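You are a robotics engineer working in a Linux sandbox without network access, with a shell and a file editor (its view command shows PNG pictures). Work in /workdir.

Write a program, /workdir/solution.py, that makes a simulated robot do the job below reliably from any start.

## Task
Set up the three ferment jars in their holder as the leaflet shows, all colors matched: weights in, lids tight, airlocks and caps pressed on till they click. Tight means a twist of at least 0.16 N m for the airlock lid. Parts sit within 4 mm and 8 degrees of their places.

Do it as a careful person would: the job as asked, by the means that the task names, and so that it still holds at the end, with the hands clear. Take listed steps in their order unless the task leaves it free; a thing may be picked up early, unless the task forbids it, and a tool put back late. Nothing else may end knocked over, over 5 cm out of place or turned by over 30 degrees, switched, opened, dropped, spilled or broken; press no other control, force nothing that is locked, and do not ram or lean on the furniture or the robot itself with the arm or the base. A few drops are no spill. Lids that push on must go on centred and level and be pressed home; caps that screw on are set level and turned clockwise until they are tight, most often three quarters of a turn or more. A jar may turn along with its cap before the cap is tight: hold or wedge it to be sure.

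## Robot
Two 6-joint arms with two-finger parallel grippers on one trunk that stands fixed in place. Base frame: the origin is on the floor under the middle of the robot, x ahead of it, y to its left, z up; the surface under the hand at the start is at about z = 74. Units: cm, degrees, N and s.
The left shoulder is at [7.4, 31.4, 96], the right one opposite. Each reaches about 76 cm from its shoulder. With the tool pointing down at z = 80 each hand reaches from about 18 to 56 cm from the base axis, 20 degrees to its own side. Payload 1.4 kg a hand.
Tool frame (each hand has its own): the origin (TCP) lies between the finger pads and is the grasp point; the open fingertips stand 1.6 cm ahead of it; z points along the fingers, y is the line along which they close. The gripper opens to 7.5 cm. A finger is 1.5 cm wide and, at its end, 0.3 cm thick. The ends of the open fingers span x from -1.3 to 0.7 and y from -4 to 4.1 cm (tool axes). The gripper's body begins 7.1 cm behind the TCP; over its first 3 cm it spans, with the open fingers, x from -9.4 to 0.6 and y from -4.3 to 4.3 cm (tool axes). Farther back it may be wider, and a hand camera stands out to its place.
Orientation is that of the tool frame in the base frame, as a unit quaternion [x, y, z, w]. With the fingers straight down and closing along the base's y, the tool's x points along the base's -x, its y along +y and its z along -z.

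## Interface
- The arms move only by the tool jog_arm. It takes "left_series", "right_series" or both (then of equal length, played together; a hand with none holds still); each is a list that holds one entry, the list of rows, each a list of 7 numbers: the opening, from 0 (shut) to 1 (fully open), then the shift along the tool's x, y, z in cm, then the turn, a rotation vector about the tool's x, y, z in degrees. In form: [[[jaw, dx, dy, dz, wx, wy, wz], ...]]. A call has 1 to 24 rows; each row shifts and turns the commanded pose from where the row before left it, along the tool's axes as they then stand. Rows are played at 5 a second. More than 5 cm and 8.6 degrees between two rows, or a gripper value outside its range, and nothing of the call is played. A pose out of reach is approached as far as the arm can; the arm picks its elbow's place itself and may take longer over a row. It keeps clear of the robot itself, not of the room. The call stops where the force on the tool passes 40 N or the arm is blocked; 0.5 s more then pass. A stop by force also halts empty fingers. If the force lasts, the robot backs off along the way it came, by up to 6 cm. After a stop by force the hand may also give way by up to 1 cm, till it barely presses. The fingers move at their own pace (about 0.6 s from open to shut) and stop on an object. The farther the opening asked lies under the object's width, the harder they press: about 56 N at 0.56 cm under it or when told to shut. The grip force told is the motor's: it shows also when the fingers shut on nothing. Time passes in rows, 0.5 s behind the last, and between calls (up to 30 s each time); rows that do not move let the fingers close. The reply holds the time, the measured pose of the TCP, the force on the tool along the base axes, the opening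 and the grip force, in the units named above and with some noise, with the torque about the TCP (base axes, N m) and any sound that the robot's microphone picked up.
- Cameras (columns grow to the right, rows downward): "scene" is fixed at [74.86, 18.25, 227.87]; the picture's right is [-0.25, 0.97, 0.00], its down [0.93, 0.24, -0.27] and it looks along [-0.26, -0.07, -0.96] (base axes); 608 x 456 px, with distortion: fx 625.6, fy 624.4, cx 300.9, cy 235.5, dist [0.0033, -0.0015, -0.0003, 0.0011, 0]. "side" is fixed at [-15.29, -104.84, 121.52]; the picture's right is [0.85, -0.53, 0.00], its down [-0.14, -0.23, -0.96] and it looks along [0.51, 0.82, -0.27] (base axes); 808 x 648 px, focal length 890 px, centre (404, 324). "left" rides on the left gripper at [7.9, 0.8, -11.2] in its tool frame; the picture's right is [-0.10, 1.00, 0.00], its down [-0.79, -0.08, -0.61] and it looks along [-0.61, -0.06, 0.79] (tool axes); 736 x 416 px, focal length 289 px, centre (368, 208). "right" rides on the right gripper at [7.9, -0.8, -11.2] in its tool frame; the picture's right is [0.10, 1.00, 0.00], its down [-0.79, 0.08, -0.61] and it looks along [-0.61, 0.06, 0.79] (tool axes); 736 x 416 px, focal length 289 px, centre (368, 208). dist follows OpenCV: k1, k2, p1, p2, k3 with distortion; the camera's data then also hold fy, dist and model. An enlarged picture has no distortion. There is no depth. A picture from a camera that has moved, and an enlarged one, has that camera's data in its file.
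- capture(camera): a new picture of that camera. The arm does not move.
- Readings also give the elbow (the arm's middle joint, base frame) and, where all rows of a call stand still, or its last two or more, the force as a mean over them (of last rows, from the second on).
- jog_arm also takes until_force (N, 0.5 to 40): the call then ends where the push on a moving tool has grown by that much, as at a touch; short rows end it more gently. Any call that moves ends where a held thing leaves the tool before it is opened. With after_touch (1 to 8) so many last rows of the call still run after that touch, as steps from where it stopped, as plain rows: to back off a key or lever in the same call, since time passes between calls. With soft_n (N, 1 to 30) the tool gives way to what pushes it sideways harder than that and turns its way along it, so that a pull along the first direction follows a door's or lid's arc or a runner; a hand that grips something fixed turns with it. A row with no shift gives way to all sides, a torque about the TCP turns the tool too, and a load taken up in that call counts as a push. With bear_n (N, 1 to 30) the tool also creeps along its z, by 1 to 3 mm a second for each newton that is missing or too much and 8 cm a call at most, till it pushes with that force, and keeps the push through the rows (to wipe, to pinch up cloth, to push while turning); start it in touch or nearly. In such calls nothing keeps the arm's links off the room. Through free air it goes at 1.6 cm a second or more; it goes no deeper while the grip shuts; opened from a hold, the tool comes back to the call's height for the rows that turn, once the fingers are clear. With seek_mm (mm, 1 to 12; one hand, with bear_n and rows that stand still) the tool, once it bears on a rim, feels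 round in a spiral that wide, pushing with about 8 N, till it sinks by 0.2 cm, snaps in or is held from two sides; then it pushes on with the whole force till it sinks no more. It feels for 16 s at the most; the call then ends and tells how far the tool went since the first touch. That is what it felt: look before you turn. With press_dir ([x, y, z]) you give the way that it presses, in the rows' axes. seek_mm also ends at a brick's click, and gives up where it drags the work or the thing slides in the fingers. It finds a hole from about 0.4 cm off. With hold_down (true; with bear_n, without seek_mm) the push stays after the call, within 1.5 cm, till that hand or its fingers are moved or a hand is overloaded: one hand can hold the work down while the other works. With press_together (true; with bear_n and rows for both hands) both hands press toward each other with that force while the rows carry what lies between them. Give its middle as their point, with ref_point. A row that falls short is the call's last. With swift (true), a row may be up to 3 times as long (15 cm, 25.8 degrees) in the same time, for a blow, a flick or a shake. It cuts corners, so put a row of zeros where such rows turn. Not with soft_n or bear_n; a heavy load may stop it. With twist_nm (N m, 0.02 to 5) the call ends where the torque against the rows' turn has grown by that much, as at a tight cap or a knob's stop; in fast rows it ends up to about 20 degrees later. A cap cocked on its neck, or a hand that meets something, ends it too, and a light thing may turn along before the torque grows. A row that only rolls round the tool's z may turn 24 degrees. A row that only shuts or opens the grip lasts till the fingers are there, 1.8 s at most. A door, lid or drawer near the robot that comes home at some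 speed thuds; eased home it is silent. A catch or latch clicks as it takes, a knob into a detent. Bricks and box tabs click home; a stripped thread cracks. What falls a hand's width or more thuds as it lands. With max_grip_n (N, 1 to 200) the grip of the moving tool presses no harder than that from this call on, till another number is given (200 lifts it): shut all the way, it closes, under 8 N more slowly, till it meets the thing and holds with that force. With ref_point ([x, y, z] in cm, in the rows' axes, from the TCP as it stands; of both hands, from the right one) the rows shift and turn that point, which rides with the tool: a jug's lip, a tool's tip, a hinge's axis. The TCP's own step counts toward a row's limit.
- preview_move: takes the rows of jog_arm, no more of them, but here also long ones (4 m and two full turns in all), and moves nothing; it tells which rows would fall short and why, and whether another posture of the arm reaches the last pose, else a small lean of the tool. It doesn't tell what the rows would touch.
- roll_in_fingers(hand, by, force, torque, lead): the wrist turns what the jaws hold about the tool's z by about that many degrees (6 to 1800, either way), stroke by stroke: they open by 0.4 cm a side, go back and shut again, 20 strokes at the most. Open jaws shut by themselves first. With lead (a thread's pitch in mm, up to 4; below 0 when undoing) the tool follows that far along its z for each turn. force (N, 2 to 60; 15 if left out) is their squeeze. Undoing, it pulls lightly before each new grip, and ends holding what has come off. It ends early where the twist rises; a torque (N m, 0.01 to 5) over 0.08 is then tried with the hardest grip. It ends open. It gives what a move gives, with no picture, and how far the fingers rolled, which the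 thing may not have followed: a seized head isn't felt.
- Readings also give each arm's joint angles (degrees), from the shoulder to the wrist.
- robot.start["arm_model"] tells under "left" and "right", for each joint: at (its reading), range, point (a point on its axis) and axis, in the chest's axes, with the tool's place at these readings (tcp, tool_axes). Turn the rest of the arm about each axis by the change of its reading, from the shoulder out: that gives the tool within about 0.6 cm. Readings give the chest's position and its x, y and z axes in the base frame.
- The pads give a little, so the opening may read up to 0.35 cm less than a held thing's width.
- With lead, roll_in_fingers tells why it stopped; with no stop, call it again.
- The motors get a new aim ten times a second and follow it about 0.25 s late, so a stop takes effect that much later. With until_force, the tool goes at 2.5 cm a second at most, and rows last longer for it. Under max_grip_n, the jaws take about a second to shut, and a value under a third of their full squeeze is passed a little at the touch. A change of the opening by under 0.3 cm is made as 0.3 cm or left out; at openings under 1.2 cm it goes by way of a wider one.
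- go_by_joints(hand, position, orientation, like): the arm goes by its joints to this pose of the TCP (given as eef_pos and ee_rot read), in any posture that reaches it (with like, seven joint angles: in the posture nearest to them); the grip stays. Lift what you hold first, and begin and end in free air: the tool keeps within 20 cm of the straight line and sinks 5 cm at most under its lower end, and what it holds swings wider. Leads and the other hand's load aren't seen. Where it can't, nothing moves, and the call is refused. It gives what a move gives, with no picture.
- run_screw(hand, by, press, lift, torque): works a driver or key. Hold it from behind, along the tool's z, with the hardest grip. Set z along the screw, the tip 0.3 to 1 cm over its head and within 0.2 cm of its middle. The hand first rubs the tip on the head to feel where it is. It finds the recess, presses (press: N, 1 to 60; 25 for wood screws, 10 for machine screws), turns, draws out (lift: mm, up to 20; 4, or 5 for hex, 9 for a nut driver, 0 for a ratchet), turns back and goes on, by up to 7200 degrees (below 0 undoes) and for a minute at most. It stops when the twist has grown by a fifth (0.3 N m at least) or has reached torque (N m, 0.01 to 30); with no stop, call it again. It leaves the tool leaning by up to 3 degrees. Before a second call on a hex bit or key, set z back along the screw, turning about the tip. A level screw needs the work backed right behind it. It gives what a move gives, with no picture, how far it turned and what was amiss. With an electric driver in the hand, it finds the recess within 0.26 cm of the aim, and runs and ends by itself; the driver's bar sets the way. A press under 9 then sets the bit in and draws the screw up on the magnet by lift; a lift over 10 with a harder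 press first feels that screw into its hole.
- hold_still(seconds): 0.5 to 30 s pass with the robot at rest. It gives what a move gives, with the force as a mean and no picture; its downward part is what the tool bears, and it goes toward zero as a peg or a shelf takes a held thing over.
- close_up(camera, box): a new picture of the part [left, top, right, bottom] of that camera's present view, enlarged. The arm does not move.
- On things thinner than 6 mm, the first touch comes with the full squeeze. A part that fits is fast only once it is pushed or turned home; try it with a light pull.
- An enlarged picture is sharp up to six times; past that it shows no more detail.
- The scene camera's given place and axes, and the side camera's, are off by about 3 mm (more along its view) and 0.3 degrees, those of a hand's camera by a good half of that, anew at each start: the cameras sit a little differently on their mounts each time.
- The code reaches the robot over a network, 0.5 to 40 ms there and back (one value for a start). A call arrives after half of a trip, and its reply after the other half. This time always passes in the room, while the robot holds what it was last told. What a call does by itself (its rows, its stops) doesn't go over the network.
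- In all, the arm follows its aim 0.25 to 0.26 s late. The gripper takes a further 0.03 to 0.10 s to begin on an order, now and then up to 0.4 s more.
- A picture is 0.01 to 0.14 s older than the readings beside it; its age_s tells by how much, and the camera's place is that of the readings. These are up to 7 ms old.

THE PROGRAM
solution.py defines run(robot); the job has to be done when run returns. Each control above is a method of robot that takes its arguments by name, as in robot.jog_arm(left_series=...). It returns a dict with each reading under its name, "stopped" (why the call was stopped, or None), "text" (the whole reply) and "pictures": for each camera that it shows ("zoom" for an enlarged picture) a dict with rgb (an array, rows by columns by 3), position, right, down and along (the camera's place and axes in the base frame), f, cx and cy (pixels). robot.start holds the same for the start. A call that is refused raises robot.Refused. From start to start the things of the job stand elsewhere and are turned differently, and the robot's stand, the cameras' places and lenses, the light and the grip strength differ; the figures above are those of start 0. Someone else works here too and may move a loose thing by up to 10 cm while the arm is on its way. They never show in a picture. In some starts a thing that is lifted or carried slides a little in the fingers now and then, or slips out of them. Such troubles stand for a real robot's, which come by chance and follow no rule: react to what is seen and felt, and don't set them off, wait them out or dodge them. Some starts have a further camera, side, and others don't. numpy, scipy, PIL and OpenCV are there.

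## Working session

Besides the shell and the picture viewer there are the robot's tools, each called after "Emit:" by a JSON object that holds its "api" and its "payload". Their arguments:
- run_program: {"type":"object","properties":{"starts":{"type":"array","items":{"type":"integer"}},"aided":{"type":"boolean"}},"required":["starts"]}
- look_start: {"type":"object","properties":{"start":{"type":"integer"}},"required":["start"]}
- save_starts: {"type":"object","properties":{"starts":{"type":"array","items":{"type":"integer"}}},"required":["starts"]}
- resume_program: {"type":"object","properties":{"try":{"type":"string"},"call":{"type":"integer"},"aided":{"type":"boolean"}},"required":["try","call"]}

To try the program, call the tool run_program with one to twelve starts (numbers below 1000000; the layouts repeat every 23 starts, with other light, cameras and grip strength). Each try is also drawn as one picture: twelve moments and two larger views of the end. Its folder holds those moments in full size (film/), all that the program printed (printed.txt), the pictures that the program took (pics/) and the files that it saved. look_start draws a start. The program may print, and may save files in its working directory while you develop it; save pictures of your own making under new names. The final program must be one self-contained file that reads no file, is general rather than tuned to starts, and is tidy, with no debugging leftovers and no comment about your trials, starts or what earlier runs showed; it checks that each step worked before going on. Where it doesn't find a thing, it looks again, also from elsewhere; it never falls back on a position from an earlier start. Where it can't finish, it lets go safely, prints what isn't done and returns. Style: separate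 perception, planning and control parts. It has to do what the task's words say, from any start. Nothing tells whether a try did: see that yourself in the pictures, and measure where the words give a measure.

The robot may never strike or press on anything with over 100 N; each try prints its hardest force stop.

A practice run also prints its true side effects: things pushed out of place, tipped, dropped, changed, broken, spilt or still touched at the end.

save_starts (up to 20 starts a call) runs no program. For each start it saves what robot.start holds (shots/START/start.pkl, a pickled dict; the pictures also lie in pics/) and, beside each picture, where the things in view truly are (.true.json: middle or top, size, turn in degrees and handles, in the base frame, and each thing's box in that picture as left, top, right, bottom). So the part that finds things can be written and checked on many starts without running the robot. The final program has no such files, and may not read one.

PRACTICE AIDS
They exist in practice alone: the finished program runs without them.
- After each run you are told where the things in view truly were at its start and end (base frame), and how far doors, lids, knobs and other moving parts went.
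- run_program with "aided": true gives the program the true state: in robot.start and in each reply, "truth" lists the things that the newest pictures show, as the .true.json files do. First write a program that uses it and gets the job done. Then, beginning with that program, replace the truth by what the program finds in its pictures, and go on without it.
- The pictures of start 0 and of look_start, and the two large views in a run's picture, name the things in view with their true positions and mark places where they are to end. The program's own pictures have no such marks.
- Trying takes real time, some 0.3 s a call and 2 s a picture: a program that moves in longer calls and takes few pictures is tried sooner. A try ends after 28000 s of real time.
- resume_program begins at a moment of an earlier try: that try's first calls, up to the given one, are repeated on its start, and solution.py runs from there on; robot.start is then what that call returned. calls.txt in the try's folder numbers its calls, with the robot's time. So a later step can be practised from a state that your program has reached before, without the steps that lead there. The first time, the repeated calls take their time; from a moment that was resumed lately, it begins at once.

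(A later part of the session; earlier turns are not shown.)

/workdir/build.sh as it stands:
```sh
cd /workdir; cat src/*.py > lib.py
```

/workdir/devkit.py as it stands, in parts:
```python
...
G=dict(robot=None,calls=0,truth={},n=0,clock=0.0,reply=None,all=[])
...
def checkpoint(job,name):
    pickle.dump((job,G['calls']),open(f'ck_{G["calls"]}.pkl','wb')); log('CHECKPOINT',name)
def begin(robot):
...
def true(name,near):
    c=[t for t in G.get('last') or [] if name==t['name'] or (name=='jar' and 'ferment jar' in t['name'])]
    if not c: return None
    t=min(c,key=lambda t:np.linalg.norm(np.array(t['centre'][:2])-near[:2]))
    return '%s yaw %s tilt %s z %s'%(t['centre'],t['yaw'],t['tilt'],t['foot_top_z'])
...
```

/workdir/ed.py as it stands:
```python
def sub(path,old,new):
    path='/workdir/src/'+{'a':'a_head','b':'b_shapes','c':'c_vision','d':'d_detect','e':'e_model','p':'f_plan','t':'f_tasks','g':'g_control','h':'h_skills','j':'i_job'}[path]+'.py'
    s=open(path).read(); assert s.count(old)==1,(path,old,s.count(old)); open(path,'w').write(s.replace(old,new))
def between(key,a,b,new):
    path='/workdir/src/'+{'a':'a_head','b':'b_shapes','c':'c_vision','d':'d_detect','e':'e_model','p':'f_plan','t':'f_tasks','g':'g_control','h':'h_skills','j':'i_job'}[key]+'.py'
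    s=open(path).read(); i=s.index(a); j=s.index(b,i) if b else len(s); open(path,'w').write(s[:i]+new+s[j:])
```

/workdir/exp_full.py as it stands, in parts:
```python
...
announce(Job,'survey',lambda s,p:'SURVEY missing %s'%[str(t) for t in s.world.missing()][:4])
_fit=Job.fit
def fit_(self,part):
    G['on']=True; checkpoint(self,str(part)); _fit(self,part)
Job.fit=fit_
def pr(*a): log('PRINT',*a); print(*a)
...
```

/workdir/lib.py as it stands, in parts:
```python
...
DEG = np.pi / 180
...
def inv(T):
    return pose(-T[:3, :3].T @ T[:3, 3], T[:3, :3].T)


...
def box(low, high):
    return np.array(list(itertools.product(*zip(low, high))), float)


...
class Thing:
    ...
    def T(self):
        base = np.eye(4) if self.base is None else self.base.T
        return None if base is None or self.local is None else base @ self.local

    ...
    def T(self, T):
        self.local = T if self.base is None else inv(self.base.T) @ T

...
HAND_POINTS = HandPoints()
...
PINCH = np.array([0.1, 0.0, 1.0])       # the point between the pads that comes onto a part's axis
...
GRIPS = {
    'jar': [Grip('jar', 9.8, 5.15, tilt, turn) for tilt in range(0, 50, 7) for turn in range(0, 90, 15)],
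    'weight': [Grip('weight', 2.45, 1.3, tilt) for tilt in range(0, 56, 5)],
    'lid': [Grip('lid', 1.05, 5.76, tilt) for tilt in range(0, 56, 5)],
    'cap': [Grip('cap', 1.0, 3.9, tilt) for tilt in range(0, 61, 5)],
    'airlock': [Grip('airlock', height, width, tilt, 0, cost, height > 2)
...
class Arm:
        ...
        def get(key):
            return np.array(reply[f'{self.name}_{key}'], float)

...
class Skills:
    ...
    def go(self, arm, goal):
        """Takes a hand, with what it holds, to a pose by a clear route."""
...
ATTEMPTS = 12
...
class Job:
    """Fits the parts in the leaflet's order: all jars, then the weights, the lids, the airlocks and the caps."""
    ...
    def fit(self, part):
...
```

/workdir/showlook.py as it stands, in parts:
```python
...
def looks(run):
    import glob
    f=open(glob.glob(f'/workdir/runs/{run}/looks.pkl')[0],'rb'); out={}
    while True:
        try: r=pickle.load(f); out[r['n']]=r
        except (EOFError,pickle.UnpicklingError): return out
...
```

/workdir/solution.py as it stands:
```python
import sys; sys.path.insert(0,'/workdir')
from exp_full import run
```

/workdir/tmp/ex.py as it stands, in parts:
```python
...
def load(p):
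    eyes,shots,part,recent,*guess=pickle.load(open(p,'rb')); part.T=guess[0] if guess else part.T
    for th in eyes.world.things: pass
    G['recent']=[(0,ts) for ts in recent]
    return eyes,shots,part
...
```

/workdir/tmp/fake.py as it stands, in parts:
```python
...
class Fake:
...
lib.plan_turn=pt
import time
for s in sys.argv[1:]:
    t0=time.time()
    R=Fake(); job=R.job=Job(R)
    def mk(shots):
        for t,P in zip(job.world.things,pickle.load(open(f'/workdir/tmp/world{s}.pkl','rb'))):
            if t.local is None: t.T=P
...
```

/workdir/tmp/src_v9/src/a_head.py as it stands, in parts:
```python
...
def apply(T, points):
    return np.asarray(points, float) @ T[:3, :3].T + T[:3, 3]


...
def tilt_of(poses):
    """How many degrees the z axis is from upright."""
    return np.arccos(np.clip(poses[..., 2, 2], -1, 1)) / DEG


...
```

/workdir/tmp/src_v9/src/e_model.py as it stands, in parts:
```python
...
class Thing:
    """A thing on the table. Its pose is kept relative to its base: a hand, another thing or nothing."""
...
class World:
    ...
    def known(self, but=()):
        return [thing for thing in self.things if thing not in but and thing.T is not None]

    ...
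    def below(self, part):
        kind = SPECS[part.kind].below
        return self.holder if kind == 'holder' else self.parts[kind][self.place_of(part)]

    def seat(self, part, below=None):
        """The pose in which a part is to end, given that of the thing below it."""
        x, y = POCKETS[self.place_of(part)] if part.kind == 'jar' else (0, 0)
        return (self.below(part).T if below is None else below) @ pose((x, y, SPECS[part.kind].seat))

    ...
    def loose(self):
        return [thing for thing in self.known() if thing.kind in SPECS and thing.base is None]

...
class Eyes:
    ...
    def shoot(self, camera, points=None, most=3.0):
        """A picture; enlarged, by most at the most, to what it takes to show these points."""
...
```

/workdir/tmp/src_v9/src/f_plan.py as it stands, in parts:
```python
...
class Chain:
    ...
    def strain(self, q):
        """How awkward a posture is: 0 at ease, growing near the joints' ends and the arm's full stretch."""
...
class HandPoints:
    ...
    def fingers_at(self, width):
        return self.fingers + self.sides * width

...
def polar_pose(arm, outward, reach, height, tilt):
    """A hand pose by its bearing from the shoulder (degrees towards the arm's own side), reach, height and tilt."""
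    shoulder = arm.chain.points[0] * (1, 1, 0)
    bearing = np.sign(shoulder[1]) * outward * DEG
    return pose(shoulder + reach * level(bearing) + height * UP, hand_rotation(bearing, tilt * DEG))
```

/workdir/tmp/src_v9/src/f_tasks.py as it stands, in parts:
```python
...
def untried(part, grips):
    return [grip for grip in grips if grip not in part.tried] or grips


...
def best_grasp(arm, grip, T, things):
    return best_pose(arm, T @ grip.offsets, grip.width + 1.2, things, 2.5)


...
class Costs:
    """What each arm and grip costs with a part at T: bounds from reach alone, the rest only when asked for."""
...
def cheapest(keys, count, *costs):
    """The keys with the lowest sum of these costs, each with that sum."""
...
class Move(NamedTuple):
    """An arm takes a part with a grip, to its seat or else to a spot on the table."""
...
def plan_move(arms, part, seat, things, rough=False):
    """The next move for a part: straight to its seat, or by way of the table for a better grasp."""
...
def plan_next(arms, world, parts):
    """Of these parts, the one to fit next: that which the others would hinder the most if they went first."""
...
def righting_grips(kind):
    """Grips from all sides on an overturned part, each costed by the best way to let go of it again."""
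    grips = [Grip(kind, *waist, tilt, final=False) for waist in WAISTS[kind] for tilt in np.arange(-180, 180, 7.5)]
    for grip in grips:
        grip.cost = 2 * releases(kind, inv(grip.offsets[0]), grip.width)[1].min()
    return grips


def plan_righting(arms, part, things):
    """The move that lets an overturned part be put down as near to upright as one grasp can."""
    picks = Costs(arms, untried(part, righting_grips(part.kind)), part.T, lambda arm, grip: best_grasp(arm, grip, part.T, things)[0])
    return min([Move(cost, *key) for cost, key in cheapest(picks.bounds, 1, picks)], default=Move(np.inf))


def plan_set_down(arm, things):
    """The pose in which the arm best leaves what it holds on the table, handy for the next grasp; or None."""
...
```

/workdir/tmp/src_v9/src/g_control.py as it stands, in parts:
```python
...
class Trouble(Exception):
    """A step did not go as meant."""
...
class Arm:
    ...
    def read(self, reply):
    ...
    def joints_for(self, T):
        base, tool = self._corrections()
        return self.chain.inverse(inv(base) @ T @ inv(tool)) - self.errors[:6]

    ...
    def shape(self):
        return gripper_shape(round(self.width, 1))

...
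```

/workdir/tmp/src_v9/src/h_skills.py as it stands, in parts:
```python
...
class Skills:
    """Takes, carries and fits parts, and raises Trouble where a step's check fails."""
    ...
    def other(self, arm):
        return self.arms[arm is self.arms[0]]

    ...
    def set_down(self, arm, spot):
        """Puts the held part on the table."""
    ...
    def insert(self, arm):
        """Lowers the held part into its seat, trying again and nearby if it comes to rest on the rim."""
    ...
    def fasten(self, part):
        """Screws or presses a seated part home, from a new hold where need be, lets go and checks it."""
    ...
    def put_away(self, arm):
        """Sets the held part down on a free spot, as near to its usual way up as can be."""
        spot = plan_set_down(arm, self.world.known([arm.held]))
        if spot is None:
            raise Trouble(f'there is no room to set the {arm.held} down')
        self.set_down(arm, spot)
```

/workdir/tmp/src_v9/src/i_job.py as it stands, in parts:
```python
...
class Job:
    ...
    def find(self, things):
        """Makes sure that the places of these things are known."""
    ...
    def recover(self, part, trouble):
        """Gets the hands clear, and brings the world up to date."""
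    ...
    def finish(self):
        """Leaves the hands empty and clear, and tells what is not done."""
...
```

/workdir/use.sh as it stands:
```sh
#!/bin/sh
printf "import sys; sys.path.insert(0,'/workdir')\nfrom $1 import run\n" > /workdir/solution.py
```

View /workdir/runs/030_start180/film.png

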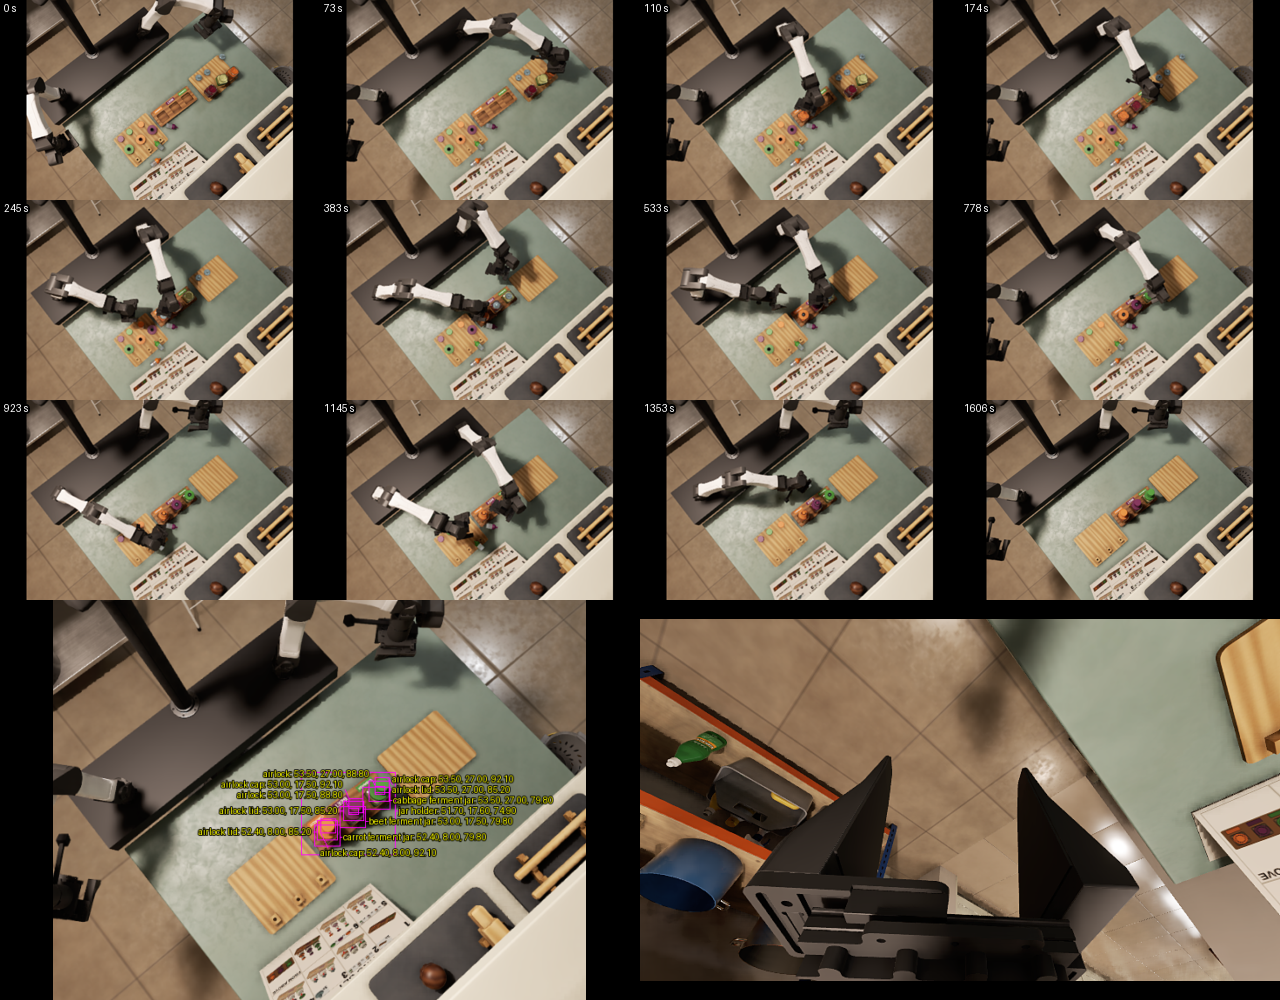

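```bash
cd /workdir && cat > tmp/a180.py <<'EOF'
import sys; sys.path.insert(0,'/workdir')
from showlook import *
from devkit import *
L=looks('030_start180'); job,c=pickle.load(open('runs/030_start180/ck_602.pkl','rb'))
for n,a in ((232,1),(234,1),(235,1),(237,1),(240,0),(241,0),(242,0),(243,0),(245,1),(246,1),(248,1),(249,1),(390,1),(392,1),(394,1)):
    r=L[n]; arm=job.arms[a]; T=r['views'][0]['camera']@inv(arm.mount); P=r['T']
    pin=apply(T,PINCH); ax=P[:3,2]; h=(pin-P[:3,3])@ax; off=pin-P[:3,3]-h*ax
    w=[k for k,_ in r['views'][0]['blockers']][-1]
    print(n,r['call'],'along %.2f'%h,'side %.2f up %.2f'%(off@T[:3,1],off[2]),'q',np.round(arm.joints_for(T)/DEG),'lowest finger %.2f body %.2f'%(apply(T,HAND_POINTS.fingers_at(w))[:,2].min()-74,apply(T,HAND_POINTS.body)[:,2].min()-74),'w',w,'roll %.0f'%(np.arcsin(T[2,1])/DEG), 'strain %.1f'%arm.strain(T))
EOF
python tmp/a180.py; python showlook.py 030_start180 233+234 236+237 242 243
```

```text
232 608 along 7.82 side 0.37 up 3.06 q [23. 71. 51. 16. 55. 19.] lowest finger 2.58 body 5.12 w 4.1 roll 40 strain 0.4
234 614 along 5.30 side -0.30 up 0.48 q [27. 76. 46. 12. 63. 12.] lowest finger 0.22 body 1.63 w 4.1 roll 29 strain 0.6
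235 618 along 5.30 side -0.30 up 0.47 q [27. 76. 46. 13. 62. 12.] lowest finger 0.24 body 1.68 w 4.1 roll 29 strain 0.7
237 622 along 5.31 side -0.27 up 0.32 q [27. 76. 46. 13. 62. 12.] lowest finger 0.21 body 1.70 w 4.1 roll 29 strain 0.7
240 631 along 2.21 side 0.92 up 2.50 q [ 21.  66.  45.  48. 106.  66.] lowest finger 3.20 body 9.99 w 3.4 roll -9 strain 0.7
241 640 along 0.33 side -0.76 up 0.37 q [ 21.  68.  48.  36. 109.  61.] lowest finger 0.75 body 6.18 w 3.4 roll -12 strain 0.6
242 644 along 0.29 side -0.75 up 0.34 q [ 21.  68.  48.  36. 109.  61.] lowest finger 0.70 body 6.07 w 3.4 roll -12 strain 0.5
243 648 along 0.29 side -0.65 up 0.39 q [ 21.  68.  48.  36. 109.  61.] lowest finger 0.72 body 6.06 w 3.4 roll -12 strain 0.5
245 656 along 6.76 side 0.50 up 2.22 q [24. 75. 46. 15. 54. 19.] lowest finger 1.64 body 3.71 w 4.1 roll 41 strain 0.7
246 664 along 4.22 side -0.11 up 0.49 q [27. 81. 35. 19. 62. 13.] lowest finger 0.21 body 1.73 w 4.1 roll 30 strain 1.5
248 668 along 4.39 side -0.12 up 0.40 q [27. 81. 35. 18. 62. 13.] lowest finger 0.18 body 1.67 w 4.1 roll 30 strain 1.5
249 672 along 4.20 side -0.11 up 0.47 q [27. 81. 35. 18. 62. 13.] lowest finger 0.18 body 1.64 w 4.1 roll 30 strain 1.5
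390 797 along 5.34 side -0.18 up 0.49 q [27. 79. 40. 17. 61. 11.] lowest finger 0.15 body 1.82 w 4.1 roll 30 strain 1.0
392 801 along 5.33 side -0.18 up 0.49 q [27. 78. 42. 16. 62. 12.] lowest finger 0.16 body 1.76 w 4.1 roll 30 strain 0.9
394 805 along 5.45 side -0.18 up 0.30 q [27. 78. 43. 15. 62. 12.] lowest finger 0.14 body 1.71 w 4.1 roll 30 strain 0.9
```

View /workdir/tmp/a.png

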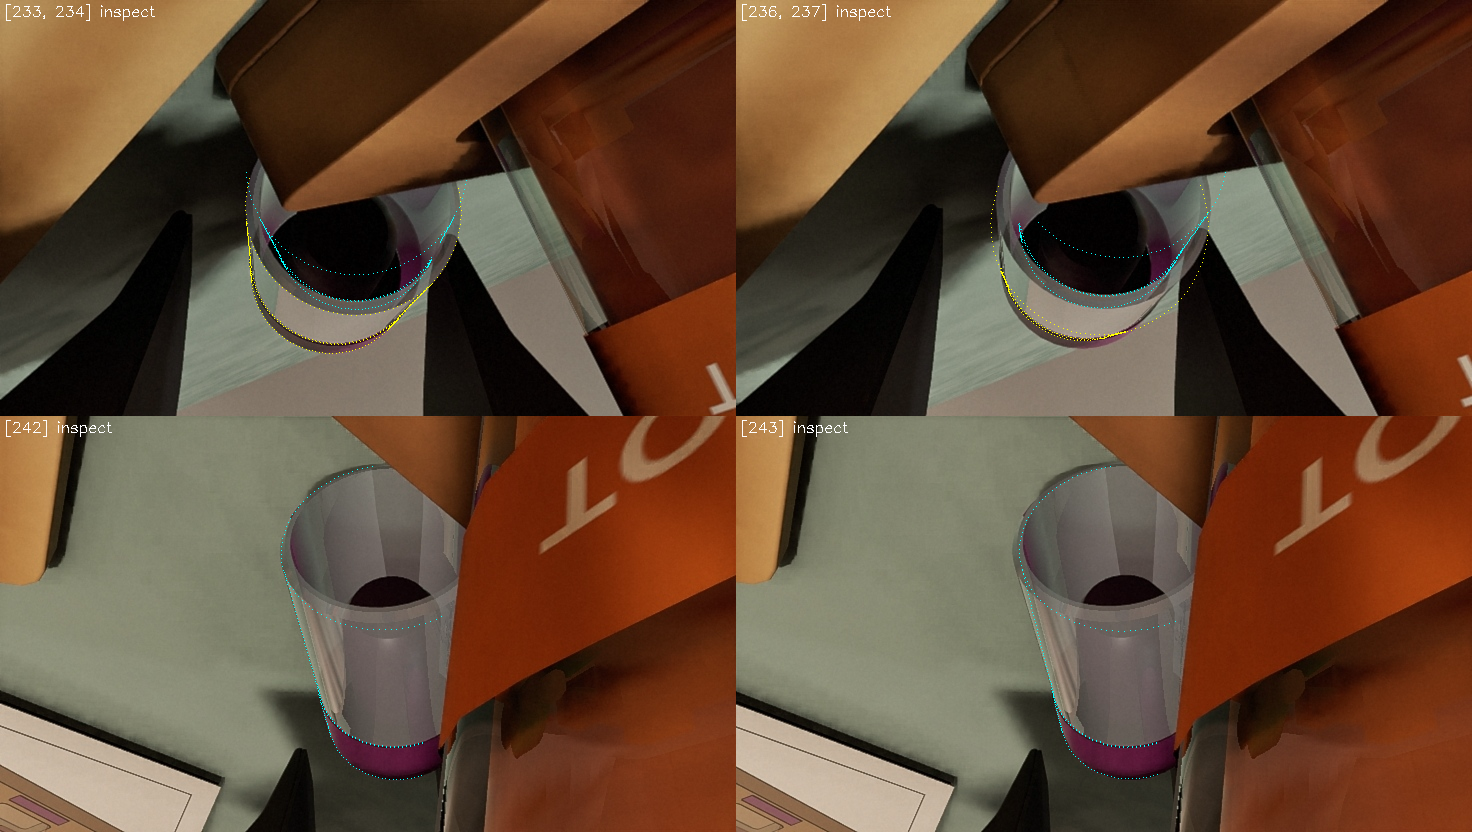

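```bash
cd /workdir && cat > tmp/hinder.py <<'EOF'
import sys; A=sys.argv[1:]; sys.argv=sys.argv[:1]
exec(open('/workdir/tmp/fake.py').read())
for s in A:
    R=Fake(); job=R.job=Job(R); w=job.world; t0=time.time()
    for t,P in zip(w.things,pickle.load(open(f'/workdir/tmp/world{s}.pkl','rb'))): t.T=P
    stack=[]; out=[]; gone=[]
    done={}
    for kind in w.KINDS:
        for part in w.parts[kind]:
            def pick(things):
                c=Costs(job.arms,GRIPS[kind],part.T,lambda arm,grip:best_grasp(arm,grip,part.T,things)[0])
                r=cheapest(c.bounds,1,c); return r[0][0] if r else np.inf
            now=pick(w.known([part])); later=pick(w.known([part]+gone)+stack)
            if max(now,later)>1.0: out.append('%s@(%.0f,%.0f) %.1f/%.1f'%(part,*apply(part.T,part.shape.middle)[:2],now,later))
        for part in w.parts[kind]:
            done[part]=w.seat(part,done.get(w.below(part))); stack.append(Thing(kind,T=done[part])); gone.append(part)
    print(s,out,'%.0fs'%(time.time()-t0),flush=True)
EOF
export OMP_NUM_THREADS=1 OPENBLAS_NUM_THREADS=1; (python tmp/hinder.py $(for i in $(seq 0 11); do echo ${i}t; done) > tmp/f1.txt 2>&1 &  python tmp/hinder.py $(for i in $(seq 12 22); do echo ${i}t; done) > tmp/f2.txt 2>&1; wait); cat tmp/f1.txt tmp/f2.txt | cut -c1-260
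```

```text
0t [] 2s
1t [] 4s
2t [] 2s
3t [] 2s
4t ['green airlock@(71,-10) 3.2/0.8', 'purple airlock@(61,4) 0.7/2.1'] 9s
5t [] 2s
6t ['green airlock@(71,-7) 1.0/1.0'] 4s
7t [] 3s
8t [] 3s
9t [] 4s
10t [] 2s
11t ['green airlock@(72,-12) 1.8/0.8'] 3s
12t ['purple airlock@(72,-23) 1.3/0.4'] 3s
13t [] 5s
14t [] 4s
15t [] 3s
16t [] 3s
17t [] 3s
18t [] 3s
19t ['purple airlock@(60,8) 0.7/5.8', 'orange airlock@(70,-13) 1.3/0.9'] 9s
20t [] 2s
21t ['green airlock@(71,-15) 2.2/0.6'] 2s
22t [] 2s
```

```bash
cd /workdir; ls pics | head -30; ls tmp/*.png | head -40
```

```text
tmp/a.png
tmp/b.png
tmp/m1.png
tmp/t_airlock.png
tmp/t_cap.png
tmp/t_holder.png
tmp/t_jar.png
tmp/t_lid.png
tmp/t_weight.png
```

```bash
cd /workdir && ls runs | head -40 | tr '\n' ' '; ls runs/001*/pics runs/002*/pics | head -40 | tr '\n' ' '; python -c "
import json,glob
f=sorted(glob.glob('shots/0/pics/*scene*.true.json'))[0]
d=json.load(open(f)); print(json.dumps(d)[:1500])"
```

```text
003_start9 004_start9 005_start3 006_start20 006_start22 006_start3 007_start0 008_start3 009_start23 009_start24 009_start25 009_start27 009_start28 009_start29 009_start32 009_start33 010_start23 010_start33 011_start23 012_start23 012_start24 012_start25 012_start28 013_start23 013_start46 013_start69 013_start92 014_start23 014_start46 015_start24 015_start27 015_start28 016_start24 016_start27 017_start24 017_start25 017_start27 017_start29 017_start33 017_start35 {"time_s": 0.0, "things": [{"name": "jar holder", "centre": [42.8, 14.9, 74.9], "size": [29.0, 11.0, 1.8], "yaw": 30.0, "tilt": 0, "foot_top_z": [74.0, 75.8], "box": [281, 216, 355, 338]}, {"name": "cabbage ferment jar", "centre": [56.2, 45.2, 80.2], "size": [5.9, 5.9, 10.8], "yaw": -157.0, "tilt": 0, "foot_top_z": [74.8, 85.6], "box": [414, 343, 448, 372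]}, {"name": "pickling weight", "centre": [46.1, 58.4, 76.0], "size": [4.2, 4.2, 2.9], "yaw": -155.0, "tilt": 21, "foot_top_z": [73.7, 78.4], "box": [478, 323, 495, 340]}, {"name": "beet ferment jar", "centre": [54.5, 35.5, 80.2], "size": [5.9, 5.9, 10.8], "yaw": -90.0, "tilt": 0, "foot_top_z": [74.8, 85.6], "box": [375, 325, 407, 355]}, {"name": "pickling weight", "centre": [41.3, 48.4, 76.2], "size": [4.2, 4.2, 2.9], "yaw": 179.0, "tilt": 0, "foot_top_z": [74.8, 77.7], "box": [442, 294, 460, 311]}, {"name": "carrot ferment jar", "centre": [54.5, 53.5, 80.2], "size": [5.9, 5.9, 10.8], "yaw": -90.0, "tilt": 0, "foot_top_z": [74.8, 85.6], "box": [449, 344, 485, 375]}, {"name": "pickling weight", "centre": [47.0, 35.2, 76.2], "size": [4.2, 4.2, 2.9], "yaw": 109.0, "tilt": 0, "foot_top_z": [74.8, 77.7], "box": [385, 303, 403, 320]}, {"name": "airlock lid", "centre": [49.0, -25.5, 76.1], "size": [5.8, 5.8, 2.6], "yaw": 90.0, "tilt": 0, "foot_top_z": [74.8, 77.4], "box": [142, 248, 167, 272]}, {"name": "airlock", "centre": [67.2, -11.1, 75.6], "size": [3.2, 3.2, 7.0], "yaw": 177.0, "tilt": 90, "foot_top_z": [73.7, 77.5], "box": [1ls: cannot access 'runs/001*/pics': No such file or directory
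ls: cannot access 'runs/002*/pics': No such file or directory
```

```bash
cd /workdir && cat > exp_leaf.py <<'EOF'
from devkit import *
def run(robot):
    job,_=begin(robot); w=job.world
    w.leaflet.T=pickle.load(open('/workdir/tmp/world0t.pkl','rb'))[3]
    c=w.leaflet.shape.corners; lo,hi=c.min(0),c.max(0); print(lo,hi,w.leaflet.T[:3,3])
    job.eyes.shoot(job.eyes.scene,apply(w.leaflet.T,c),6)
    for k in range(3):
        a,b=lo.copy(),hi.copy(); a[1]=lo[1]+(hi[1]-lo[1])*k/3; b[1]=a[1]+(hi[1]-lo[1])/3
        job.eyes.shoot(job.eyes.scene,apply(w.leaflet.T,box(a,b)),6)
    arm=job.arms[1]; arm.opening=7.5
    job.skills.go(arm,polar_pose(arm,-12,52,99,45)); job.eyes.shoot(arm); job.eyes.shoot(arm,apply(w.leaflet.T,c),6)
EOF
./use.sh exp_leaf
```

```text
(no output)
```

Emit:
{"api": "run_program", "payload": {"starts": [0], "aided": true}}

```text
start 0: the program ran to its end; ended at 4 s after 8 calls; force stops 0; side effects: none; picture: runs/031_start0/film.png
truly, at the start (base frame, cm): jar holder middle [42.8, 14.9, 74.9], turned 30.0 degrees; cabbage ferment jar middle [56.2, 45.2, 80.2], turned -157.0 degrees; pickling weight middle [46.1, 58.4, 76.0], turned -155.0 degrees; beet ferment jar middle [54.5, 35.5, 80.2], turned -90.0 degrees; pickling weight middle [41.3, 48.4, 76.2], turned 179.0 degrees; carrot ferment jar middle [54.5, 53.5, 80.2], turned -90.0 degrees; pickling weight middle [47.0, 35.2, 76.2], turned 109.0 degrees; airlock lid middle [49.0, -25.5, 76.1], turned 90.0 degrees; airlock middle [67.2, -11.1, 75.6], turned 177.0 degrees; airlock cap middle [39.0, -13.8, 75.5], turned 175.0 degrees; airlock lid middle [48.2, -5.2, 76.1], turned 9.0 degrees; airlock middle [41.3, -21.5, 76.4], turned 164.0 degrees;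 airlock cap middle [42.5, -27.5, 75.5], turned -3.0 degrees; airlock lid middle [49.0, -16.5, 76.1], turned 90.0 degrees; airlock middle [57.0, -25.5, 78.7], turned 90.0 degrees; airlock cap middle [39.3, -5.4, 75.5], turned 1.0 degrees
truly, at the end (base frame, cm): jar holder middle [42.8, 14.9, 74.9], turned 30.0 degrees; cabbage ferment jar middle [56.2, 45.2, 80.2], turned -157.0 degrees; pickling weight middle [46.1, 58.4, 76.0], turned -155.0 degrees; beet ferment jar middle [54.5, 35.5, 80.2], turned -90.0 degrees; pickling weight middle [41.3, 48.4, 76.2], turned 179.0 degrees; carrot ferment jar middle [54.5, 53.5, 80.2], turned -90.0 degrees; pickling weight middle [47.0, 35.2, 76.2], turned 109.0 degrees; airlock lid middle [49.0, -25.5, 76.1], turned 90.0 degrees; airlock middle [67.2, -11.1, 75.6], turned 177.0 degrees; airlock cap middle [39.0, -13.8, 75.5], turned 175.0 degrees; airlock lid middle [48.2, -5.2, 76.1], turned 9.0 degrees; airlock middle [41.3, -21.5, 76.4], turned 164.0 degrees; airlock cap middle [42.5, -27.5, 75.5], turned -3.0 degrees; airlock lid middle [49.0, -16.5, 76.1], turned 90.0 degrees; airlock middle [57.0, -25.5, 78.7], turned 90.0 degrees; airlock cap middle [39.3, -5.4, 75.5], turned 1.0 degrees
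[  0. -21.   0.] [20. 21. 26.] [ 68.5 -22.5  74. ]
```

```bash
cd /workdir && ls runs/031_start0/pics/*.png; python - <<'EOF'
import cv2,glob,numpy as np
fs=sorted(glob.glob('/workdir/runs/031_start0/pics/*.png'))
ims=[cv2.imread(f) for f in fs]
a=cv2.resize(ims[-1],None,fx=2,fy=2,interpolation=cv2.INTER_CUBIC)
b=np.hstack([cv2.resize(i,(490,368)) for i in ims[-5:-2]]); b=np.pad(b,((0,0),(0,a.shape[1]-b.shape[1]),(0,0)))
cv2.imwrite('/workdir/tmp/a.png',np.vstack([a,b]))
EOF
```

```text
runs/031_start0/pics/000_left.png
runs/031_start0/pics/000_right.png
runs/031_start0/pics/000_scene.png
runs/031_start0/pics/000_side.png
runs/031_start0/pics/001_zoom.png
runs/031_start0/pics/002_zoom.png
runs/031_start0/pics/003_zoom.png
runs/031_start0/pics/004_zoom.png
runs/031_start0/pics/007_right.png
runs/031_start0/pics/008_zoom.png
```

View /workdir/tmp/a.png

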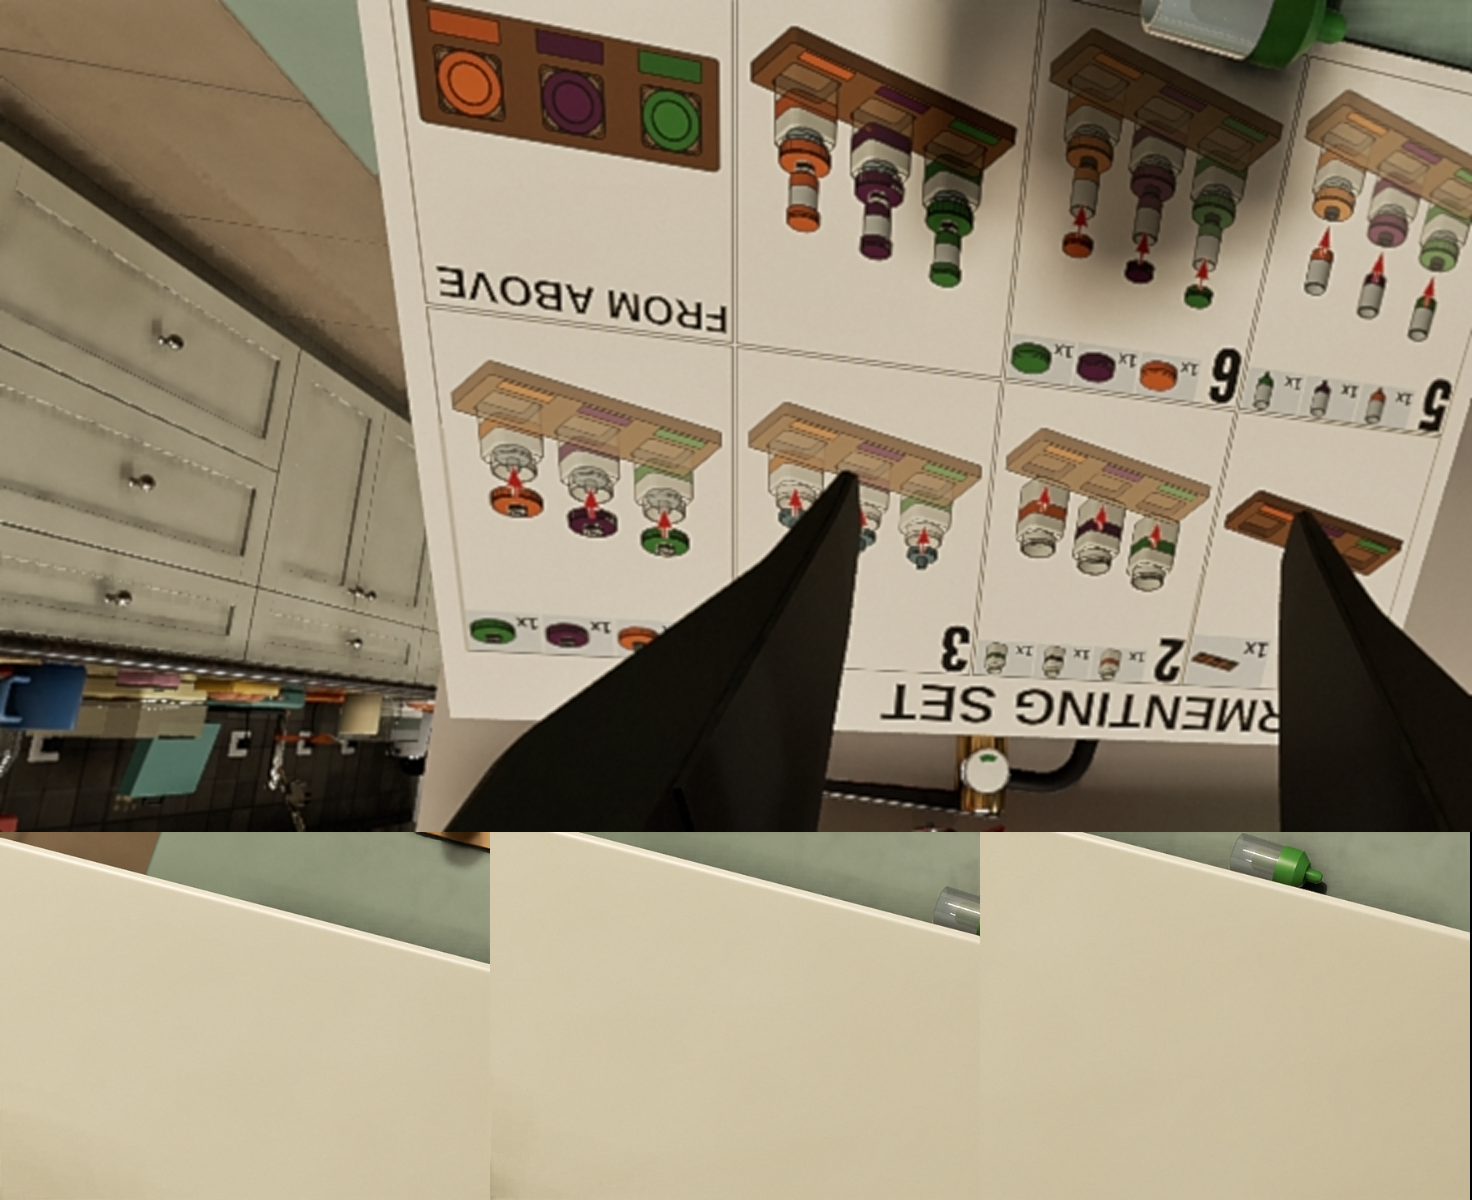

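```bash
cd /workdir && cat > tmp/e32.py <<'EOF'
import sys; sys.path.insert(0,'/workdir')
from ed import sub, between
sub('e','''    def put_in_seat(self''','''    def final_pose(self, part):
        """The same before the things below it are in their places."""
        below = self.below(part)
        return self.seat(part, None if below is self.holder else self.final_pose(below))

    def put_in_seat(self''')
between('t','def plan_righting(','def plan_set_down(','''def plan_pick(arms, part, grips, things):
    """The cheapest way to take a part with one of these grips, wherever it is to go."""
    picks = Costs(arms, untried(part, grips), part.T, lambda arm, grip: best_grasp(arm, grip, part.T, things)[0])
    return min([Move(cost, *key) for cost, key in cheapest(picks.bounds, 1, picks)], default=Move(np.inf))


def plan_clearing(arms, world, part):
    """The way to take a part now, if those that are fitted before it would hem it in; else None."""
    earlier = [other for kind in world.KINDS[:world.KINDS.index(part.kind)] for other in world.parts[kind]]
    fitted = [Thing(other.kind, T=world.final_pose(other)) for other in earlier]
    if part.upset or all(np.linalg.norm(other.T[:2, 3] - part.T[:2, 3]) > 18 for other in fitted):
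        return None
    now, later = (plan_pick(arms, part, GRIPS[part.kind], things)
                  for things in (world.known([part]), world.known([part, *earlier]) + fitted))
    return now if later.cost > now.cost + 1.2 else None


''')
sub('j','''            move = plan_righting(self.arms, part, others) if overturned else plan_move(self.arms, part, world.seat(part), others)
''','''            move = (plan_pick(self.arms, part, righting_grips(part.kind), others) if overturned
                    else plan_move(self.arms, part, world.seat(part), others))
''')
sub('j','''    def advance(self, part):
        """Takes a part as far as one grasp goes: into its seat and home, or to the table for a better grasp."""''',
'''    def clear_away(self, part):
        """Moves a part to a free spot if it would be hemmed in by the time of its turn. Tells that it is done."""
        if part.base is None and (move := plan_clearing(self.arms, self.world, part)):
            self.skills.pick(move.arm, part, move.grip)
        if part.base in self.arms:
            self.skills.put_away(part.base)
        part.tried.clear()
        return True

    def advance(self, part):
        """Takes a part as far as one grasp goes: to the table for a better grasp, or home. Tells if it is home."""''')
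sub('j','''            if overturned:
                part.tried.clear()
                return skills.put_away(move.arm)
            if move.spot is not None:
                return skills.set_down(move.arm, move.spot)
        if not part.seated:
            skills.insert(part.base)
        skills.fasten(part)
''','''            if overturned:
                part.tried.clear()
                skills.put_away(move.arm)
            elif move.spot is not None:
                skills.set_down(move.arm, move.spot)
        if part.base in self.arms and not part.seated:
            skills.insert(part.base)
        if part.seated:
            skills.fasten(part)
        return part.fitted
''')
between('j','    def fit(self, part):','    def finish(self)','''    def persist(self, step, part):
        """Repeats a step on a part till it is done, and recovers from each trouble."""
        for _ in range(ATTEMPTS):
            self.find([self.world.holder, part])
            try:
                if step(part):
                    return
            except Trouble as trouble:
                print(f'{part}: {trouble}')
                with contextlib.suppress(Trouble):
                    self.recover(part, trouble)
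                if part.fitted:
                    return
        raise Trouble(f'the {part} could not be fitted')

    def work(self):
        self.find([self.world.holder])
        for part in self.world.loose():
            self.persist(self.clear_away, part)
        for parts in self.world.parts.values():
            while todo := [part for part in parts if not part.fitted]:
                self.find([self.world.holder, *todo])
                self.persist(self.advance, plan_next(self.arms, self.world, todo))

''')
sub('h','''        if miss > 0.6:
''','''        if miss > min(0.5 + 0.1 * len(part.tried), 0.9):
''')
EOF
python tmp/e32.py && sh build.sh && python - <<'EOF'
s=open('/workdir/exp_full.py').read()
s=s.replace('''_fit=Job.fit
def fit_(self,part):
    G['on']=True; checkpoint(self,str(part)); _fit(self,part)
Job.fit=fit_''','''_fit=Job.persist
def fit_(self,step,part):
    G['on']=True
    if step.__name__=='advance': checkpoint(self,str(part))
    _fit(self,step,part)
Job.persist=fit_''')
open('/workdir/exp_full.py','w').write(s)
s=open('/workdir/tmp/fake.py').read()
s=s.replace("import time\n","""import time
_pa=Skills.put_away
def pa(self,arm):
    p=arm.held; b=p.T[:2,3].round(); _pa(self,arm); print('  PUTAWAY',p,arm.name,b,p.T[:2,3].round(),round(tilt_of(p.T)))
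Skills.put_away=pa
""")
open('/workdir/tmp/fake.py','w').write(s)
EOF
grep -n "Job.fit\|\.fit(\|plan_righting" exp_*.py tmp/fake*.py; export OMP_NUM_THREADS=1 OPENBLAS_NUM_THREADS=1; (python tmp/fake.py 19t 21t > tmp/f1.txt 2>&1 &  python tmp/fake.py 4t 6t > tmp/f2.txt 2>&1; wait); cat tmp/f1.txt tmp/f2.txt
```

```text
exp_one.py:4:        p=self.world.parts[kind][START%3]; self.find([self.world.holder,p]); self.fit(p)
  PUTAWAY purple airlock left [58. 11.] [39. 28.] 90
  turn left 35 130 J3 63;  turn left 30 150 J3 66;  turn left 10 180 J3 59;All three jars are set up.
19t 650 calls 3309 rows 237 pics sim 987 s cpu 101
  turn left 55 80 J3 55;  turn left 45 110 J3 67;  turn left 15 180 J3 59;All three jars are set up.
21t 611 calls 3098 rows 231 pics sim 925 s cpu 93
  PUTAWAY purple airlock left [60.  7.] [31.  8.] 91
  turn left 55 110 J3 64;  turn left 30 150 J3 62;  turn left 10 180 J3 91;All three jars are set up.
4t 620 calls 3179 rows 231 pics sim 946 s cpu 103
  turn left 55 90 J3 68;  turn left 40 110 J3 64;  turn left 10 180 J3 59;All three jars are set up.
6t 619 calls 3146 rows 231 pics sim 939 s cpu 96
```

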